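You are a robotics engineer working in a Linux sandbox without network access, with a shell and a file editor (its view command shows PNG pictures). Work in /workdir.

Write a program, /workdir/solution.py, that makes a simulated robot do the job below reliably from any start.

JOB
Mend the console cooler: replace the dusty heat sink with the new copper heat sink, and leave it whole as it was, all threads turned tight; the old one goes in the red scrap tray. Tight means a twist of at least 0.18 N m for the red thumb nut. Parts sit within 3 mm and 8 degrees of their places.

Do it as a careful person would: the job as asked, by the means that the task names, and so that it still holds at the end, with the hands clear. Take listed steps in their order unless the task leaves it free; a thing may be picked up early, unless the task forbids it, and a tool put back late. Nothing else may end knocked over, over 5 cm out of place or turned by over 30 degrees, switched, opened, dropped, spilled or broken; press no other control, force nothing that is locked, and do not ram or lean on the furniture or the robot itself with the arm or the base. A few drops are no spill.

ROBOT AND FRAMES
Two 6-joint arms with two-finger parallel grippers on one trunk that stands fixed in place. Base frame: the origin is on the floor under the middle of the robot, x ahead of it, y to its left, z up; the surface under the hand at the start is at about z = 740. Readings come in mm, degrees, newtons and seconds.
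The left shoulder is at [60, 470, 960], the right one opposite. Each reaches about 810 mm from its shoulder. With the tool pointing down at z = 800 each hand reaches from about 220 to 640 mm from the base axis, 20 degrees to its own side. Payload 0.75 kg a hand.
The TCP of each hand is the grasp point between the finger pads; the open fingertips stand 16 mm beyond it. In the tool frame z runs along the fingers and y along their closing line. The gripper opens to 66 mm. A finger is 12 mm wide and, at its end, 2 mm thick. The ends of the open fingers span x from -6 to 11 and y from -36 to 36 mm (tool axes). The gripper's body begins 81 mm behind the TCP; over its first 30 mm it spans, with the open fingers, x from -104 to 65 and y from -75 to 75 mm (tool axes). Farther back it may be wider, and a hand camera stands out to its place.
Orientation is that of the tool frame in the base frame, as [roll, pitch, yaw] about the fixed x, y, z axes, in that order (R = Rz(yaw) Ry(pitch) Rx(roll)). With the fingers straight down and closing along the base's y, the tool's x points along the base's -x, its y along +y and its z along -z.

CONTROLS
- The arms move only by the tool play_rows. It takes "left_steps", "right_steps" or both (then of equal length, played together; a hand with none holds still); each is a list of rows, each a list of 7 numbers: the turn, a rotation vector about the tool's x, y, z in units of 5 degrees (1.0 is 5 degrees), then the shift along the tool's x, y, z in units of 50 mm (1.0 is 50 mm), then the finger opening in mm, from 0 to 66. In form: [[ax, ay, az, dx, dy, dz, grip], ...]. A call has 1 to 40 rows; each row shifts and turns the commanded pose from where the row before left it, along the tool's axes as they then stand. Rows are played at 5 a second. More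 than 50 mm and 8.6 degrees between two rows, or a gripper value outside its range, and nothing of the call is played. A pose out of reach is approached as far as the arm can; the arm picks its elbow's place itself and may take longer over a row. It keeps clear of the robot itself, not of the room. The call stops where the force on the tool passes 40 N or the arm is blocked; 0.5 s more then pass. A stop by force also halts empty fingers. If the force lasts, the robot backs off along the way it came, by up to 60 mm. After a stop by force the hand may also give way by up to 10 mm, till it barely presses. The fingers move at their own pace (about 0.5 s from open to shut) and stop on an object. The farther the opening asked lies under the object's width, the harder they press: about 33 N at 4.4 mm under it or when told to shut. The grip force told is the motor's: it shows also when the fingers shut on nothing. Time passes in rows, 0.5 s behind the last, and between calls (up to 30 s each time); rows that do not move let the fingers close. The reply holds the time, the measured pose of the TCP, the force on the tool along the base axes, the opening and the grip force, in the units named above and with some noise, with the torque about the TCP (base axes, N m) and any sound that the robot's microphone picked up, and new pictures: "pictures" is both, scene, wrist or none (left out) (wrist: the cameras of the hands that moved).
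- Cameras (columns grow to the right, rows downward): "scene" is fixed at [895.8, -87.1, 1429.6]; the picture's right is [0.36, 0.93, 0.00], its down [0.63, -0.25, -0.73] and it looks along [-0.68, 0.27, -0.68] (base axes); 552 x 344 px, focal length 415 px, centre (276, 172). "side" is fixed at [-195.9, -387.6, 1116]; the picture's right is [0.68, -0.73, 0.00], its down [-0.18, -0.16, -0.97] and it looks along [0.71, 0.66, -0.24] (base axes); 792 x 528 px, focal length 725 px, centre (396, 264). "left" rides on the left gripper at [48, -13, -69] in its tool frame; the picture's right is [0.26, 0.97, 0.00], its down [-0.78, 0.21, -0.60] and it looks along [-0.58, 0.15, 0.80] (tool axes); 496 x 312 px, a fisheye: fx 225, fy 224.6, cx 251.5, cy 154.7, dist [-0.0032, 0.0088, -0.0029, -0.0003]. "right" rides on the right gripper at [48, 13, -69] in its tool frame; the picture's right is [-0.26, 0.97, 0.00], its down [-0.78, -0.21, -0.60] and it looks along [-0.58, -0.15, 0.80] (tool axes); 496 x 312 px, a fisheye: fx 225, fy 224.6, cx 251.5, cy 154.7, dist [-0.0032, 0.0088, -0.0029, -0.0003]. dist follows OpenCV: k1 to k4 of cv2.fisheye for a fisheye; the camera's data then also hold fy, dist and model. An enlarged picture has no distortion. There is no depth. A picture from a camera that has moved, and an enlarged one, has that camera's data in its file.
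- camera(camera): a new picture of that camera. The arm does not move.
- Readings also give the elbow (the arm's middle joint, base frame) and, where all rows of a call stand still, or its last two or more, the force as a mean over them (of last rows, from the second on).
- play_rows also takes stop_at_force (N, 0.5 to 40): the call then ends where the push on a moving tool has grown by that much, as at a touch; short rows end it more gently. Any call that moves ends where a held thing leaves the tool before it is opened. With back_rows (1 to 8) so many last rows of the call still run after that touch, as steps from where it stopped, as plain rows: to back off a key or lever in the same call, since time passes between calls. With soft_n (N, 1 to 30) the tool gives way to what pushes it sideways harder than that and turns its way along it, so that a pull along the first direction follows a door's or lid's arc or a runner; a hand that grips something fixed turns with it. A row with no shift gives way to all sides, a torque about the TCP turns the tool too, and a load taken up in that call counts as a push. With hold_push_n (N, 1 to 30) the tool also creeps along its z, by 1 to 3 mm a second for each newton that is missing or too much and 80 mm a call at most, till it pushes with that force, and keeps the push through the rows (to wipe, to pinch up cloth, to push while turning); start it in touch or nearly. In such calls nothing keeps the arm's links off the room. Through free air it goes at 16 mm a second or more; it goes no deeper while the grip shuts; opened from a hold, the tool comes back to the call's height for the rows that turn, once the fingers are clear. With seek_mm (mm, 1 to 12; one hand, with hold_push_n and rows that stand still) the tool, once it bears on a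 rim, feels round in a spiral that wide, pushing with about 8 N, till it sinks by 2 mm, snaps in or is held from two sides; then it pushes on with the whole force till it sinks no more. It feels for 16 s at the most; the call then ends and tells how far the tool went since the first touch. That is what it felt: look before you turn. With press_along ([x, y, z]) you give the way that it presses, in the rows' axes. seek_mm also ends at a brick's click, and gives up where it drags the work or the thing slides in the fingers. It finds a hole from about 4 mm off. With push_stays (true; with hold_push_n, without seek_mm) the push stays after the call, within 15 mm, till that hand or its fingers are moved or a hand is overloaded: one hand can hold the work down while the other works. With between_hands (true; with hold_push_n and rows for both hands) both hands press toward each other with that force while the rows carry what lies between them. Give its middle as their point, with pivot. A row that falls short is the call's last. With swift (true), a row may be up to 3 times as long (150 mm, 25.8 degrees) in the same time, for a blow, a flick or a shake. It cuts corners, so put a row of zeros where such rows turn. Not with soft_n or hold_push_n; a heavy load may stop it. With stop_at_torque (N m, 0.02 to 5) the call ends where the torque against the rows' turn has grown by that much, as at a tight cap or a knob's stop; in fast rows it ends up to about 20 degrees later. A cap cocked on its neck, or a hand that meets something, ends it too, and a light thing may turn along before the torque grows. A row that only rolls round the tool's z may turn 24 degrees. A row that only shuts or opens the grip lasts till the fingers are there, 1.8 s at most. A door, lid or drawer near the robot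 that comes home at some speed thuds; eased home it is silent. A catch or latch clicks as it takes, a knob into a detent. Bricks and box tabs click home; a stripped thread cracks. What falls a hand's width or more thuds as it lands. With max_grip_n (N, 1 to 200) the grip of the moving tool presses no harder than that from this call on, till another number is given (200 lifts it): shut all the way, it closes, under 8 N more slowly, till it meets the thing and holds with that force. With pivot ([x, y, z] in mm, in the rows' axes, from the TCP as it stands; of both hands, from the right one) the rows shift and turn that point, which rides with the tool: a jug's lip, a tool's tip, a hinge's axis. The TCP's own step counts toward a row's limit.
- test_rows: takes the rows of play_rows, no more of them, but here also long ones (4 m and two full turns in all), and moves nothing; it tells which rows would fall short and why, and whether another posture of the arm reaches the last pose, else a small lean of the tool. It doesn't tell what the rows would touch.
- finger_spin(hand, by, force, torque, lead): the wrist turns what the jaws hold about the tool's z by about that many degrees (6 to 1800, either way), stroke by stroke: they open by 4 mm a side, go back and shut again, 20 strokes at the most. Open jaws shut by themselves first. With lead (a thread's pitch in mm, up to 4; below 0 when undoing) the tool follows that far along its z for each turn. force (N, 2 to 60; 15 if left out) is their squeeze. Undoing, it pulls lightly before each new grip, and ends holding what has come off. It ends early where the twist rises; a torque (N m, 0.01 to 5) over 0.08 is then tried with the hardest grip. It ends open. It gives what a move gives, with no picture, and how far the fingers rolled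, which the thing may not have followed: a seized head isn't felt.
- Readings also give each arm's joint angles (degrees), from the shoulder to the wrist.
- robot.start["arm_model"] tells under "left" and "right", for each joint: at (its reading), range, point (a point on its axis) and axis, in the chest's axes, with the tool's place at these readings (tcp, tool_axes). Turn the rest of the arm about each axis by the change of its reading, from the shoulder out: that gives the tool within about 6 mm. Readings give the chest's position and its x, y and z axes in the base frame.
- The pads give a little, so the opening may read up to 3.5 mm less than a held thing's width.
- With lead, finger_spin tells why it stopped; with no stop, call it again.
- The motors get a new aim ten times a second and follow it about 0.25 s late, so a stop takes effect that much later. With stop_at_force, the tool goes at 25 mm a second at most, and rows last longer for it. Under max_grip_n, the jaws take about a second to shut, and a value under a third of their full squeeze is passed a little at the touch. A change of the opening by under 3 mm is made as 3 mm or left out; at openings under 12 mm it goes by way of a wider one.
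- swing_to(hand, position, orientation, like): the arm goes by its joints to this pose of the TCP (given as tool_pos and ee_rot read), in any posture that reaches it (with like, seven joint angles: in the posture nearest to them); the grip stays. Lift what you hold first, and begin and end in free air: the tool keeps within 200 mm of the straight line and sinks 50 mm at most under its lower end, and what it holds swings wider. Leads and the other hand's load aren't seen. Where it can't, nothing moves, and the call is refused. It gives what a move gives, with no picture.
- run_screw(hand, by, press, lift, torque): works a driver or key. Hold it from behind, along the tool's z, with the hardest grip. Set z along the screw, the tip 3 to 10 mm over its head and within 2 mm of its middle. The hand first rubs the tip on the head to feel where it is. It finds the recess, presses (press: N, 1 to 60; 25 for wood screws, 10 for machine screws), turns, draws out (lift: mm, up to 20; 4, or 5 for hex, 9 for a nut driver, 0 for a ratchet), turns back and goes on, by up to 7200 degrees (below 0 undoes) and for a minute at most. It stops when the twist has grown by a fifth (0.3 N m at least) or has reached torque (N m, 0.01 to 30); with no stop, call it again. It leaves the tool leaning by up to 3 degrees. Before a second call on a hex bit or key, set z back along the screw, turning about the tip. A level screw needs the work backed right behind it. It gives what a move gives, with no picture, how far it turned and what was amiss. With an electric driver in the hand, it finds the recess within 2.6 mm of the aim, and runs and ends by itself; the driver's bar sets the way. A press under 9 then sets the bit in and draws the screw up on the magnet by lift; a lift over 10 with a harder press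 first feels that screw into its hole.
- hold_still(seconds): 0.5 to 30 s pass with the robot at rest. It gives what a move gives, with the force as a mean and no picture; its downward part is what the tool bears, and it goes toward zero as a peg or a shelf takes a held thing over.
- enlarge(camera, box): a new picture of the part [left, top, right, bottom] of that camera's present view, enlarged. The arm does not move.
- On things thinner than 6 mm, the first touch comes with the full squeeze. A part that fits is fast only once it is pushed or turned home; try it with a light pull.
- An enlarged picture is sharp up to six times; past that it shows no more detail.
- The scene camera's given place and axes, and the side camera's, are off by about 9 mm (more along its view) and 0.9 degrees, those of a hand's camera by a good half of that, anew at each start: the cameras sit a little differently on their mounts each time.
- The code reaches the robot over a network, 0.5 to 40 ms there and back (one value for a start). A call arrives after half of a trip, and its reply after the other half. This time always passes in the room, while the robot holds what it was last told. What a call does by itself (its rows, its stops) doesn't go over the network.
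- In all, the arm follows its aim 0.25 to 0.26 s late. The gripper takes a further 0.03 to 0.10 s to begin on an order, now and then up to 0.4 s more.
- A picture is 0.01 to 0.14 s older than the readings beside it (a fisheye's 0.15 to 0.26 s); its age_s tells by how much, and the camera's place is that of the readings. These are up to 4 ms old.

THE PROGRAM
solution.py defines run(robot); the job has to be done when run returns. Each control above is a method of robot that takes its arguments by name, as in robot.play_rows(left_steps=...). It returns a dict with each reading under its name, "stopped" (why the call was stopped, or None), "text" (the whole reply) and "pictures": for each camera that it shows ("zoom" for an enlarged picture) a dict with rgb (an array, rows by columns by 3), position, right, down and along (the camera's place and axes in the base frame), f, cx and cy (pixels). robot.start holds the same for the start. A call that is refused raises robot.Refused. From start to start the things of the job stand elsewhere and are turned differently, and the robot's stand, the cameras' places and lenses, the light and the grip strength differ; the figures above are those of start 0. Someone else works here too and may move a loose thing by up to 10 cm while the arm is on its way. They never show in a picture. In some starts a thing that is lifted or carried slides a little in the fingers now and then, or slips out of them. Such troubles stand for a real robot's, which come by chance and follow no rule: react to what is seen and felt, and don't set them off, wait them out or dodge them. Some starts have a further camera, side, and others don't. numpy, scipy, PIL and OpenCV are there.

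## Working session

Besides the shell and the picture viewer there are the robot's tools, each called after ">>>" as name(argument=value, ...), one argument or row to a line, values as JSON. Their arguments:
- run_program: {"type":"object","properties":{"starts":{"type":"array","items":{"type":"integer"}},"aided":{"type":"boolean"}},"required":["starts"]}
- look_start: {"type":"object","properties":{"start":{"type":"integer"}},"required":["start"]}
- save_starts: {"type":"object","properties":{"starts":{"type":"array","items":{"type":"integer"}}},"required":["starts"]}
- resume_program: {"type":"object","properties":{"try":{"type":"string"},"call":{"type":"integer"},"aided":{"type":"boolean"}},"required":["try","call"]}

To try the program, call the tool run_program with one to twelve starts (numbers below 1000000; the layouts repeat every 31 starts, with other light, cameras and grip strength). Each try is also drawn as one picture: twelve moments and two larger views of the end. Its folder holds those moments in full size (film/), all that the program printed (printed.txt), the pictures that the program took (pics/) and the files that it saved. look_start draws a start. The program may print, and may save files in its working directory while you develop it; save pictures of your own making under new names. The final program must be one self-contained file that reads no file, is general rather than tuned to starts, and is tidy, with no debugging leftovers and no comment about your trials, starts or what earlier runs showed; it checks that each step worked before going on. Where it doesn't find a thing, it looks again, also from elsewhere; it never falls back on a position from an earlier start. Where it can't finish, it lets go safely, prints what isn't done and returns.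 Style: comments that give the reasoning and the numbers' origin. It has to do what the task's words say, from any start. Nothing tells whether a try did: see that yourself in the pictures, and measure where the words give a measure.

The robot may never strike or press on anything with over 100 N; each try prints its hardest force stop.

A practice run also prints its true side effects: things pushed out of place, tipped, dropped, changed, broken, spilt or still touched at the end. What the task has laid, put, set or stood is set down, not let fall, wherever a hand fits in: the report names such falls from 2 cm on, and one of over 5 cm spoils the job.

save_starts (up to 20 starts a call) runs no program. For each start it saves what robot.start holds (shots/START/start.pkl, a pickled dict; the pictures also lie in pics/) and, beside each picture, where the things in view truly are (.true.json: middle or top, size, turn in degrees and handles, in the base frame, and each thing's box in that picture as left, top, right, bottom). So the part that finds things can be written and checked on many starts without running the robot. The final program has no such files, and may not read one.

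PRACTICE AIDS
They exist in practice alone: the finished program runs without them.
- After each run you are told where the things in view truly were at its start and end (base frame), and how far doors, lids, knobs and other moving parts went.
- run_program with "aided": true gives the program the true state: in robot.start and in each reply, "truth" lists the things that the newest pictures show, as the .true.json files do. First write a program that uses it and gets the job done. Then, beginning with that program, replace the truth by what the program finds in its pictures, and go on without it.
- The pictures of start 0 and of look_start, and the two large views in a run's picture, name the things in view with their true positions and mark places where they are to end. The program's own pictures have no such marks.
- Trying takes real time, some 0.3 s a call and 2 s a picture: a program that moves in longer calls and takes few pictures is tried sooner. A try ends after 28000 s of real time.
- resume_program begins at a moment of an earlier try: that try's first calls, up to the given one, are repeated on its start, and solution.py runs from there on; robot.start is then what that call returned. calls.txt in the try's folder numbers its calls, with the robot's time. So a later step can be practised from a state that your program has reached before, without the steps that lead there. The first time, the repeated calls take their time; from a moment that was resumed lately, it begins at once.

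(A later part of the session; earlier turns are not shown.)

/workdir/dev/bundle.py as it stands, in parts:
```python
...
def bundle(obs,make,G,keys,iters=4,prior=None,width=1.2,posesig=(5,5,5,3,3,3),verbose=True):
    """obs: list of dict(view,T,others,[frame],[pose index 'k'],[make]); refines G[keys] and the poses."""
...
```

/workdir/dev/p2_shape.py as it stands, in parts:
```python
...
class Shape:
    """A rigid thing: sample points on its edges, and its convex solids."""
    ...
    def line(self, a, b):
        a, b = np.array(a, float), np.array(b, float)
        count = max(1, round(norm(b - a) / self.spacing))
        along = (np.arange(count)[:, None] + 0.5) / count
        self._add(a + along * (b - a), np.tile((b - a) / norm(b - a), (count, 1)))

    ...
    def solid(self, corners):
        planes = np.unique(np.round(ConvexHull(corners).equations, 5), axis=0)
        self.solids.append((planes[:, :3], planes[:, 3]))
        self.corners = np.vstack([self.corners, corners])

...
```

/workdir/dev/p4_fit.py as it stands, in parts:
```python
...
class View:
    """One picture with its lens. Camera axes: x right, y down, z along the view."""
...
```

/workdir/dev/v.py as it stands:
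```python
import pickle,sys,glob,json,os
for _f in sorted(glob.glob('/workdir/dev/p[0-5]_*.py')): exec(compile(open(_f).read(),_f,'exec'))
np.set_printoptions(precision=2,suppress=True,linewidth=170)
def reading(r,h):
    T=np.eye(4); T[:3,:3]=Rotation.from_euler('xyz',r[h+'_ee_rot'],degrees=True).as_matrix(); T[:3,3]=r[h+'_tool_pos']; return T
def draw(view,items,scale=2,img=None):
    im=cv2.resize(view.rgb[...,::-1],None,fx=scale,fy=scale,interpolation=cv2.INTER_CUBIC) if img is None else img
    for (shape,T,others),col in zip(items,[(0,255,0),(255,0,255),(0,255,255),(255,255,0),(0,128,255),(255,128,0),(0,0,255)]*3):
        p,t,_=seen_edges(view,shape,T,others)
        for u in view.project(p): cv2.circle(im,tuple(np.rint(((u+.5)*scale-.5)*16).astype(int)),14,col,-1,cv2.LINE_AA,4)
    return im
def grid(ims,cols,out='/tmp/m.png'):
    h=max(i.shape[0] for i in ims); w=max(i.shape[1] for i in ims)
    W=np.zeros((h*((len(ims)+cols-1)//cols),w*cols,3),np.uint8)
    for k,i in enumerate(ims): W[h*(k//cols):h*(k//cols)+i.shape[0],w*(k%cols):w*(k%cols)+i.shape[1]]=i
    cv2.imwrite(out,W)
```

View /tmp/m.png

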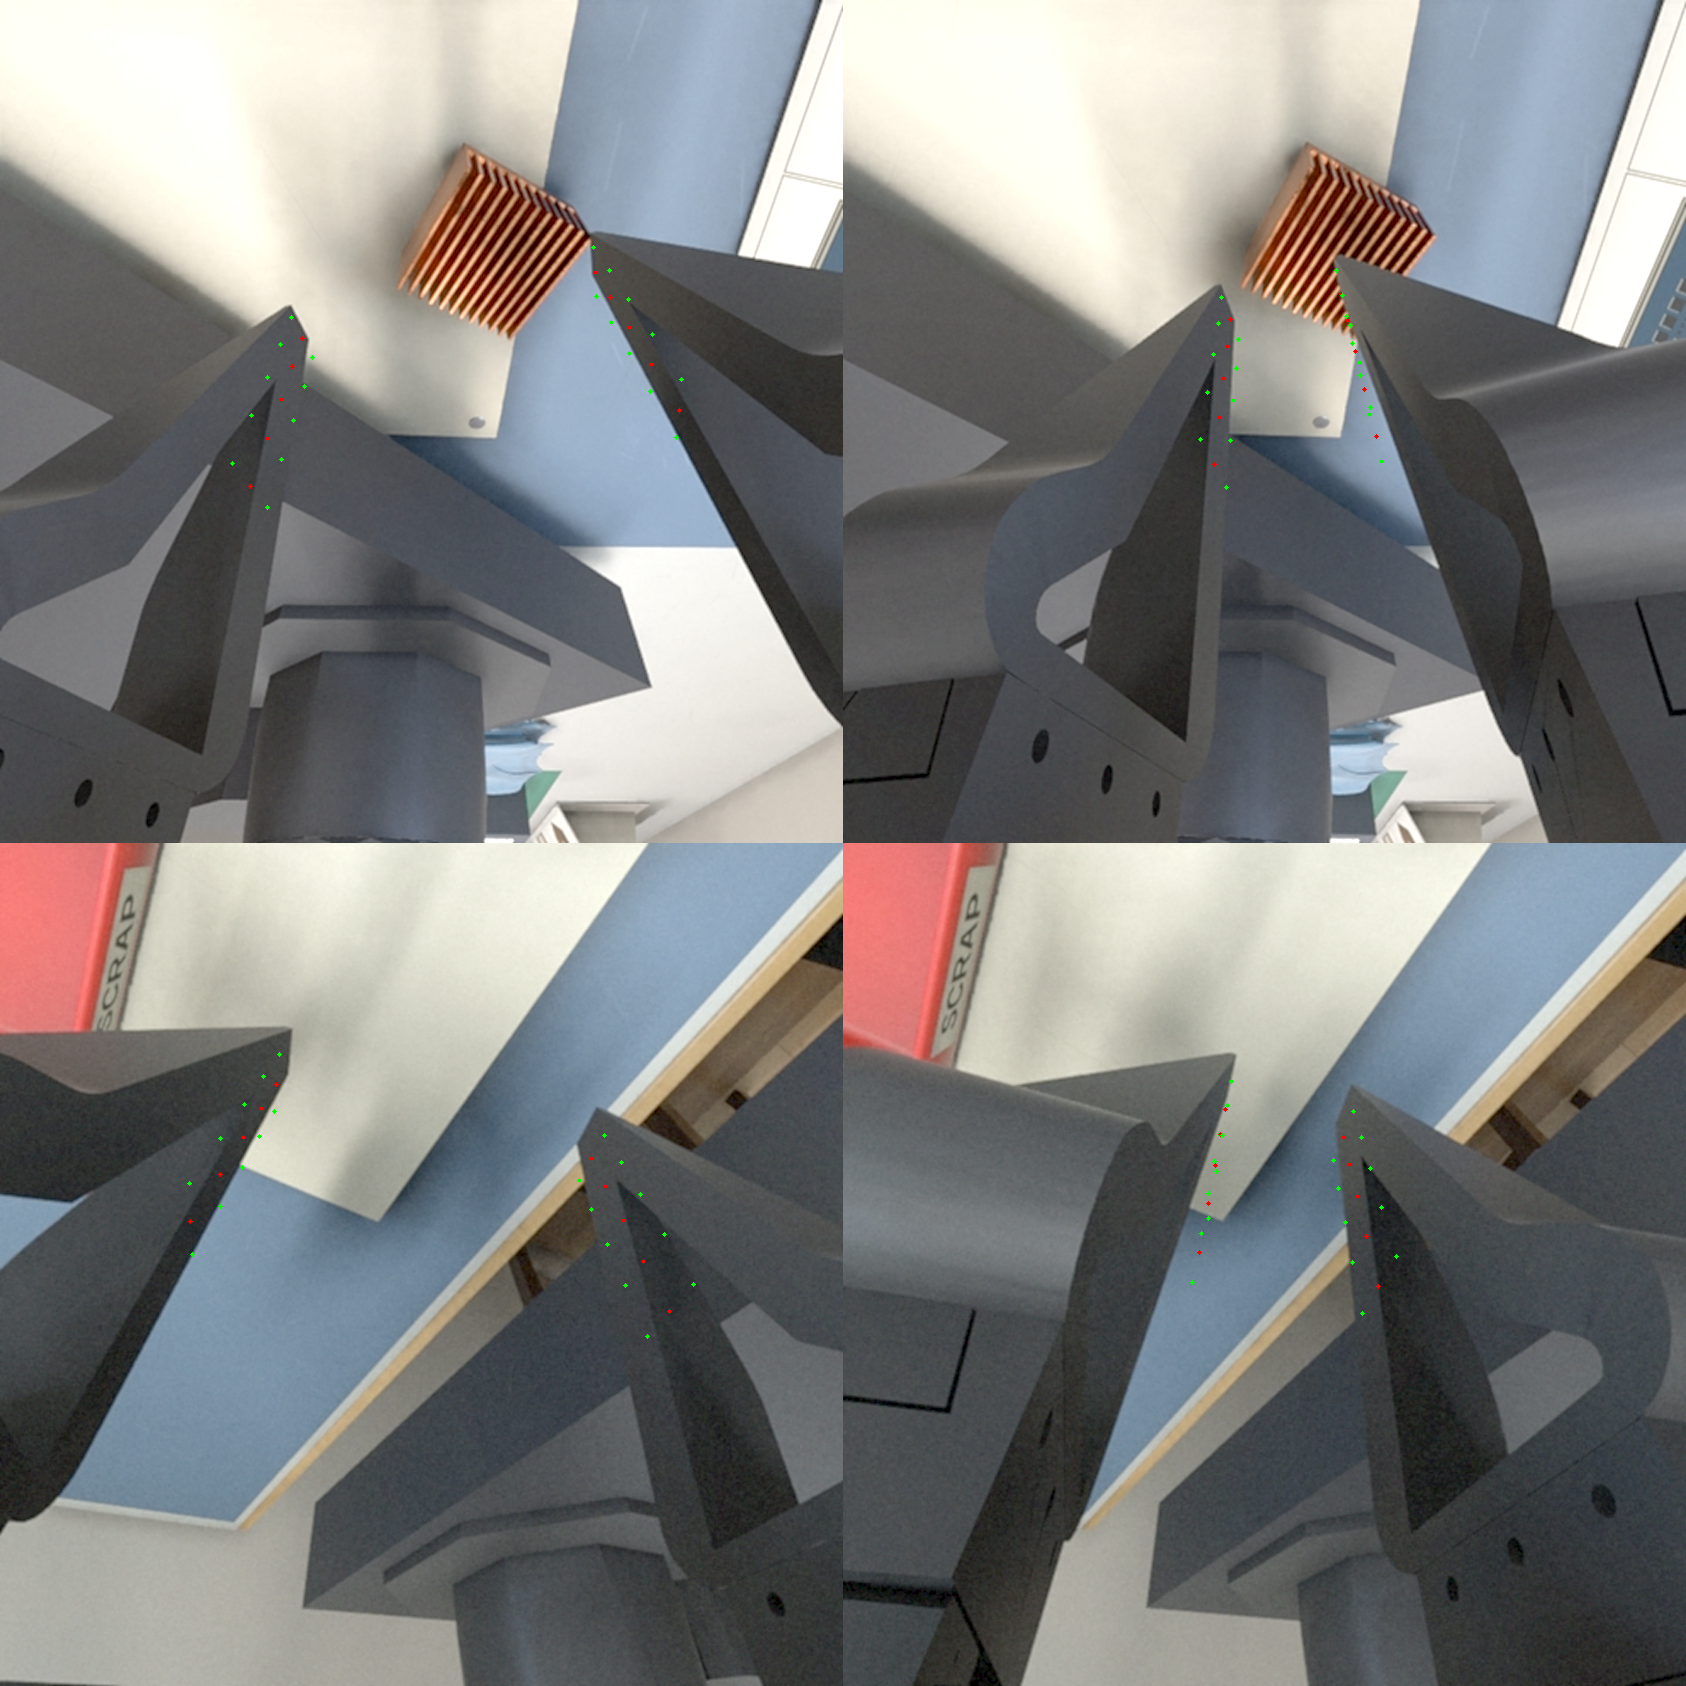

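```bash
cd /workdir/dev; cat > g7.py <<'E'
from bundle import *
import functools
HE=pickle.load(open('/tmp/he.pkl','rb')); obs=[]
F=dict(x0=0.5,x1=10.,xa=-12.,t=1.5,xb=13.,yb=16.,xc=15.,y0=0.,ya=0.,xh0=11.5,yh=3.,xh1=15.,xe=12.,ye=10.)
def mk(o):
    def make(F):
        s=Shape(1.0)
        for sd in (1,-1):
            P=lambda x,y,z:(x,sd*(o/2+F['y0']+y),z)
            s.line(P(F['x0'],0,16),P(F['x0']+(F['xa']-F['x0']),F['ya'],-34))
            s.line(P(F['x0'],0,16),P(F['x1'],0,16))
            s.line(P(F['x1'],F['t'],16),P(F['xb'],F['yb'],-14))
            s.solid([P(F['x0'],0,16),P(F['x1'],0,16),P(F['x1'],F['t'],16),P(F['x0'],F['t'],16),P(F['xa'],F['ya'],-34),P(F['xc'],F['ya'],-34),P(F['xb'],F['yb'],-14),P(F['x0'],F['yb'],-14)])
        return s
    return make
for run in ('005_start0','006_start1','006_start4'):
  log=pickle.load(open(f'../runs/{run}/log.pkl','rb'))
  for i,r in enumerate([r for r in log if r['tag']=='finger']):
    v=View(r['pictures']['zoom']); o=(66,45,25)[i//2]
    obs.append(dict(view=v,T=inv(HE[run]),others=[],k=run,make=mk(o),run=run))
keys=['x0','x1','xa','t','xb','yb','y0','ya']
for w in (6,5,4,3,2,1.5,1.2,1.0): F=bundle(obs,None,F,keys,width=w,posesig=(1e-4,1e-4,1,1e-4,1e-4,.2),iters=3,prior=dict(y0=1e-3))
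for o in obs[::6]: print(o['run'],six(inv(o['T'])@inv(HE[o['run']])))
print([round(o['res'][1].mean(),2) for o in obs])
def bright(v): 
    im=cv2.resize(v.rgb[...,::-1],None,fx=1.3,fy=1.3,interpolation=cv2.INTER_CUBIC); return np.clip((im/200.)**0.6*255,0,255).astype(np.uint8)
grid([draw(o['view'],[(o['make'](F),o['T'],[])],1.3,bright(o['view'])) for o in [obs[i] for i in (0,5,6,11,12,15)]],3)
E
python3 g7.py
```

```text
share 0.633 x0=0.72(0.05), x1=8.07(0.07), xa=-17.34(0.10), t=1.30(0.17), xb=14.53(0.07), yb=13.76(0.17), y0=-0.00(0.00), ya=3.83(0.03)
share 0.745 x0=-1.83(0.04), x1=7.85(0.06), xa=-18.97(0.09), t=1.84(0.16), xb=14.20(0.06), yb=14.31(0.16), y0=-0.00(0.00), ya=4.65(0.03)
share 0.762 x0=-1.98(0.03), x1=7.85(0.06), xa=-19.45(0.09), t=1.65(0.16), xb=14.05(0.07), yb=14.43(0.16), y0=-0.00(0.00), ya=4.77(0.03)
share 0.875 x0=-2.10(0.03), x1=7.80(0.06), xa=-19.84(0.09), t=2.03(0.15), xb=13.85(0.06), yb=15.00(0.15), y0=-0.00(0.00), ya=4.87(0.03)
share 0.866 x0=-2.10(0.03), x1=7.80(0.06), xa=-19.83(0.09), t=2.05(0.15), xb=13.85(0.07), yb=15.02(0.15), y0=-0.00(0.00), ya=4.87(0.03)
share 0.856 x0=-2.10(0.03), x1=7.80(0.06), xa=-19.83(0.09), t=2.05(0.15), xb=13.85(0.07), yb=15.02(0.15), y0=-0.00(0.00), ya=4.87(0.03)
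share 0.845 x0=-2.09(0.03), x1=7.80(0.06), xa=-19.83(0.09), t=2.04(0.15), xb=13.84(0.07), yb=15.03(0.15), y0=-0.00(0.00), ya=4.87(0.03)
share 0.833 x0=-2.09(0.03), x1=7.80(0.06), xa=-19.83(0.09), t=2.04(0.15), xb=13.84(0.07), yb=15.03(0.15), y0=-0.00(0.00), ya=4.87(0.03)
005_start0 [ 0.    0.   12.64 -0.    0.   -0.19]
006_start1 [ 0.    0.   -2.46 -0.   -0.    0.07]
006_start4 [ 0.   -0.   -9.25 -0.   -0.   -0.11]
[np.float64(0.76), np.float64(0.75), np.float64(0.83), np.float64(0.83), np.float64(0.92), np.float64(0.93), np.float64(0.81), np.float64(0.73), np.float64(0.83), np.float64(0.79), np.float64(0.82), np.float64(0.82), np.float64(0.83), np.float64(0.81), np.float64(0.87), np.float64(0.87), np.float64(0.9), np.float64(0.9)]
```

View /tmp/m.png

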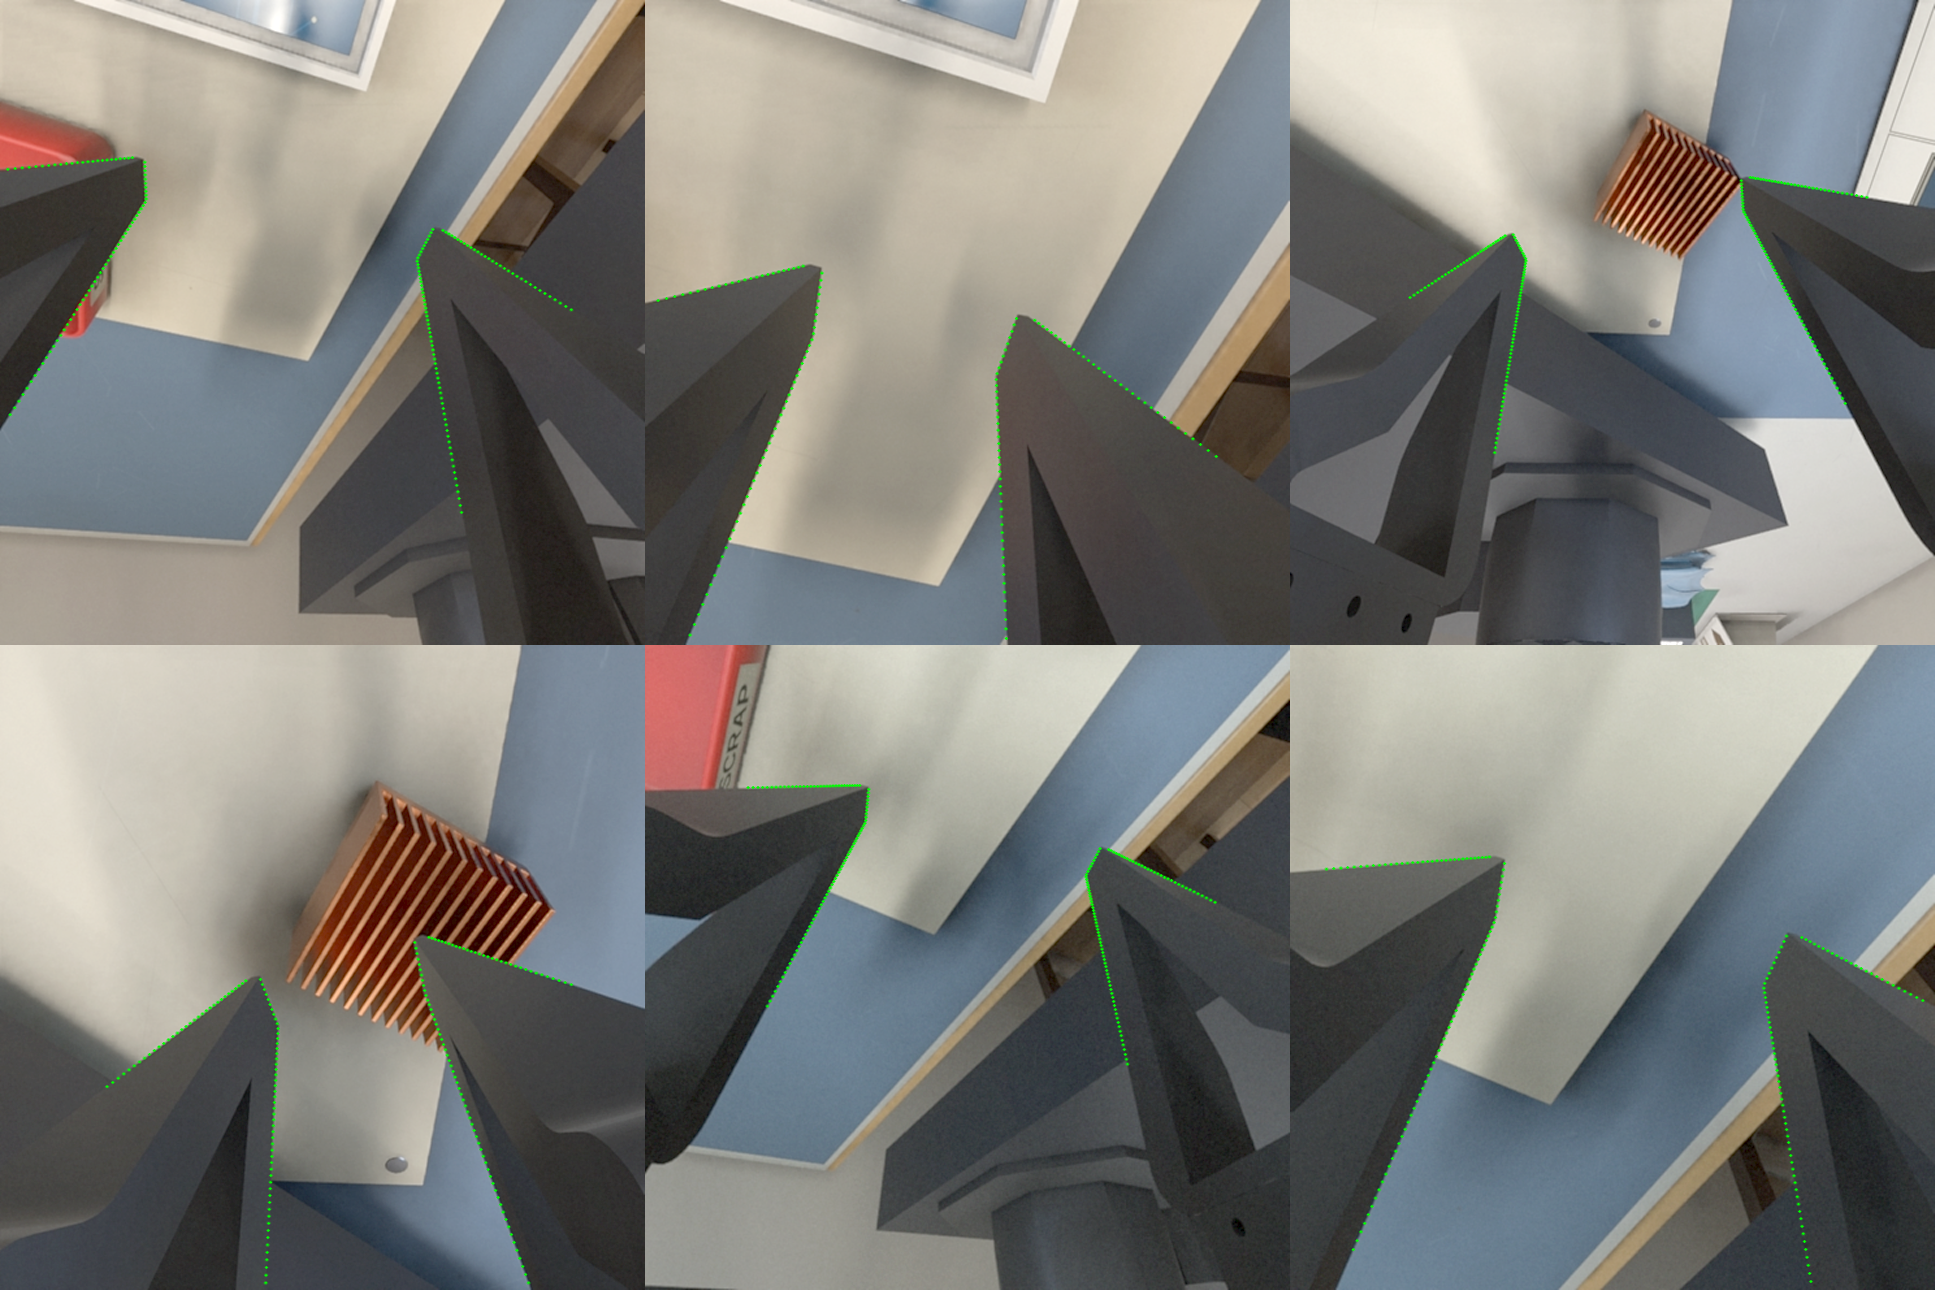

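```bash
cd /workdir; ls -la . dev runs; wc -l dev/*.py; cat dev/p0_head.py dev/p1_pose.py dev/p2_shape.py
```

```text
.:
total 36
drwxr-xr-x  7 agent agent 4096 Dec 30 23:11 .
drwxr-xr-x 22 root  root  4096 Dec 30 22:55 ..
drwxr-xr-x  2 agent agent 4096 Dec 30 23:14 dev
drwxr-xr-x  2 agent agent 4096 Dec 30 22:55 pics
drwxr-xr-x  8 agent agent 4096 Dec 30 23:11 runs
drwxr-xr-x 33 agent agent 4096 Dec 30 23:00 shots
-rw-r--r--  1 agent agent 4033 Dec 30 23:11 solution.py
drwxr-xr-x  3 agent agent 4096 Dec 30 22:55 start0
-rw-r--r--  1 agent agent 1297 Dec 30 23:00 tools_list.py

dev:
total 92
drwxr-xr-x 2 agent agent 4096 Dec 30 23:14 .
drwxr-xr-x 7 agent agent 4096 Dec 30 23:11 ..
-rw-r--r-- 1 agent agent 1789 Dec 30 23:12 bundle.py
-rw-r--r-- 1 agent agent 1974 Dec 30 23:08 g1.py
-rw-r--r-- 1 agent agent  833 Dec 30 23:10 g2.py
-rw-r--r-- 1 agent agent  630 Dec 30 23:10 g3.py
-rw-r--r-- 1 agent agent 1221 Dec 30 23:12 g4.py
-rw-r--r-- 1 agent agent  790 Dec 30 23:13 g5.py
-rw-r--r-- 1 agent agent  706 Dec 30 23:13 g6.py
-rw-r--r-- 1 agent agent 1615 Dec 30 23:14 g7.py
-rw-r--r-- 1 agent agent 1837 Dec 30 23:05 kin.py
-rw-r--r-- 1 agent agent 1612 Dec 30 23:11 lib0.py
-rw-r--r-- 1 agent agent  587 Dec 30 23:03 mont.py
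-rw-r--r-- 1 agent agent  139 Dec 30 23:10 p0_head.py
-rw-r--r-- 1 agent agent 1412 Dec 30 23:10 p1_pose.py
-rw-r--r-- 1 agent agent 4034 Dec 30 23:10 p2_shape.py
-rw-r--r-- 1 agent agent 1809 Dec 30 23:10 p3_models.py
-rw-r--r-- 1 agent agent 8428 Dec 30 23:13 p4_fit.py
-rw-r--r-- 1 agent agent  816 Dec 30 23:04 reach.py
-rw-r--r-- 1 agent agent  438 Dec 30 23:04 truth.py
-rw-r--r-- 1 agent agent 1096 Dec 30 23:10 v.py

runs:
total 32
drwxr-xr-x 8 agent agent 4096 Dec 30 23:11 .
drwxr-xr-x 7 agent agent 4096 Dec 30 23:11 ..
drwxr-xr-x 4 agent agent 4096 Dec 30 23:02 003_start0
drwxr-xr-x 4 agent agent 4096 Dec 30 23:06 004_start0
drwxr-xr-x 4 agent agent 4096 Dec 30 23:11 005_start0
drwxr-xr-x 4 agent agent 4096 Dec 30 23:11 005_start1
drwxr-xr-x 4 agent agent 4096 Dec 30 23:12 006_start1
drwxr-xr-x 4 agent agent 4096 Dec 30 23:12 006_start4
   32 dev/bundle.py
   36 dev/g1.py
   17 dev/g2.py
   16 dev/g3.py
   22 dev/g4.py
   17 dev/g5.py
   15 dev/g6.py
   27 dev/g7.py
   36 dev/kin.py
   28 dev/lib0.py
   13 dev/mont.py
    6 dev/p0_head.py
   64 dev/p1_pose.py
   93 dev/p2_shape.py
   30 dev/p3_models.py
  174 dev/p4_fit.py
    9 dev/reach.py
   10 dev/truth.py
   16 dev/v.py
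  661 total
import numpy as np
import cv2
from scipy import ndimage
from scipy.spatial import ConvexHull
from scipy.spatial.transform import Rotation


# ---------------------------------------------------------------------------
# Poses: 4 x 4 matrices, millimetres and degrees
# ---------------------------------------------------------------------------

def pose(xyz=(0, 0, 0), turn=(0, 0, 0)):
    """Pose from a position and a rotation vector."""
    T = np.eye(4)
    T[:3, :3] = Rotation.from_rotvec(np.array(turn, float), degrees=True).as_matrix()
    T[:3, 3] = xyz
    return T


def shift(x=0.0, y=0.0, z=0.0):
    return pose((x, y, z))


def rot_x(angle):
    return pose(turn=(angle, 0, 0))


def rot_y(angle):
    return pose(turn=(0, angle, 0))


def rot_z(angle):
    return pose(turn=(0, 0, angle))


def inv(T):
    out = np.eye(4)
    out[:3, :3] = T[:3, :3].T
    out[:3, 3] = -T[:3, :3].T @ T[:3, 3]
    return out


def apply(T, points):
    return np.asarray(points, float) @ T[:3, :3].T + T[:3, 3]


def turn_of(T):
    return Rotation.from_matrix(T[:3, :3]).as_rotvec(degrees=True)


def six(T):
    """Position and rotation vector in one row; pose(*np.split(row, 2)) undoes it."""
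    return np.concatenate([T[:3, 3], turn_of(T)])


def yaw_of(T):
    return np.degrees(np.arctan2(T[1, 0] - T[0, 1], T[0, 0] + T[1, 1]))


def tilt_of(T):
    return np.degrees(np.arccos(np.clip(T[2, 2], -1, 1)))


def wrap(angle, period=360.0):
    return (angle + period / 2) % period - period / 2


def norm(v):
    return float(np.linalg.norm(v))


# ---------------------------------------------------------------------------
# Shapes: the edges that a camera can see, and the solids that hide them
# ---------------------------------------------------------------------------

class Shape:
    """A rigid thing: sample points on its edges, and its convex solids."""

    def __init__(self, spacing):
        self.spacing = spacing
        self.points = np.zeros((0, 3))
        self.tangents = np.zeros((0, 3))
        self.tags = []
        self.tag = ''
        self.solids = []        # (outward normals, offsets) of convex bodies
        self.corners = np.zeros((0, 3))
        self.posts = []         # upright cylinders: their outline depends on the view

    def _add(self, points, tangents):
        self.points = np.vstack([self.points, points])
        self.tangents = np.vstack([self.tangents, tangents])
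        self.tags += [self.tag] * len(points)

    def line(self, a, b):
        a, b = np.array(a, float), np.array(b, float)
        count = max(1, round(norm(b - a) / self.spacing))
        along = (np.arange(count)[:, None] + 0.5) / count
        self._add(a + along * (b - a), np.tile((b - a) / norm(b - a), (count, 1)))

    def outline(self, corners, z):
        for a, b in zip(corners, np.roll(corners, -1, axis=0)):
            self.line((*a, z), (*b, z))

    def circle(self, x, y, z, radius):
        count = max(10, round(2 * np.pi * radius / self.spacing))
        a = (np.arange(count) + 0.5) * 2 * np.pi / count
        self._add(np.c_[x + radius * np.cos(a), y + radius * np.sin(a), np.full(count, z)],
                  np.c_[-np.sin(a), np.cos(a), np.zeros(count)])

    def prism(self, corners, low, high):
        """All edges of an upright prism."""
        self.outline(corners, low)
        self.outline(corners, high)
        for corner in corners:
            self.line((*corner, low), (*corner, high))

    def solid(self, corners):
        planes = np.unique(np.round(ConvexHull(corners).equations, 5), axis=0)
        self.solids.append((planes[:, :3], planes[:, 3]))
        self.corners = np.vstack([self.corners, corners])

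    def block(self, corners, low, high):
        self.solid([(*c, z) for c in corners for z in (low, high)])

    def post(self, x, y, radius, low, high):
        self.block(ngon(x, y, radius), low, high)
        self.posts.append((x, y, radius, low, high))

    def edges_from(self, eye):
        """Edge points and tangents, with the posts' outlines as seen from eye."""
        sides = Shape(self.spacing)
        for x, y, radius, low, high in self.posts:
            dx, dy = eye[0] - x, eye[1] - y
            if np.hypot(dx, dy) > 2 * radius:
                for sign in (1, -1):
                    a = np.arctan2(dy, dx) + sign * np.arccos(radius / np.hypot(dx, dy))
                    foot = (x + radius * np.cos(a), y + radius * np.sin(a))
                    sides.line((*foot, low), (*foot, high))
        return np.vstack([self.points, sides.points]), np.vstack([self.tangents, sides.tangents])

    def hides(self, eye, points, grow):
        """Which of the points (own frame) lie behind the solids, these grown by grow."""
        hidden = np.zeros(len(points), bool)
        for normals, offsets in self.solids:
            at_point = points @ normals.T + offsets - grow
            at_eye = normals @ eye + offsets - grow
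            with np.errstate(divide='ignore', invalid='ignore'):
                crossing = at_point / (at_point - at_eye)
            enter = np.where(at_point > 0, np.where(at_eye < 0, crossing, 2), 0).max(1)
            leave = np.where((at_point <= 0) & (at_eye > 0), crossing, 1).min(1)
            hidden |= enter < leave
        return hidden


def rect(x, y, size_x, size_y):
    return np.array([(x + i * size_x / 2, y + j * size_y / 2)
                     for i, j in ((-1, -1), (1, -1), (1, 1), (-1, 1))])


def ngon(x, y, radius, count=12):
    a = np.arange(count) * 2 * np.pi / count
    return np.c_[x + radius * np.cos(a), y + radius * np.sin(a)]
```

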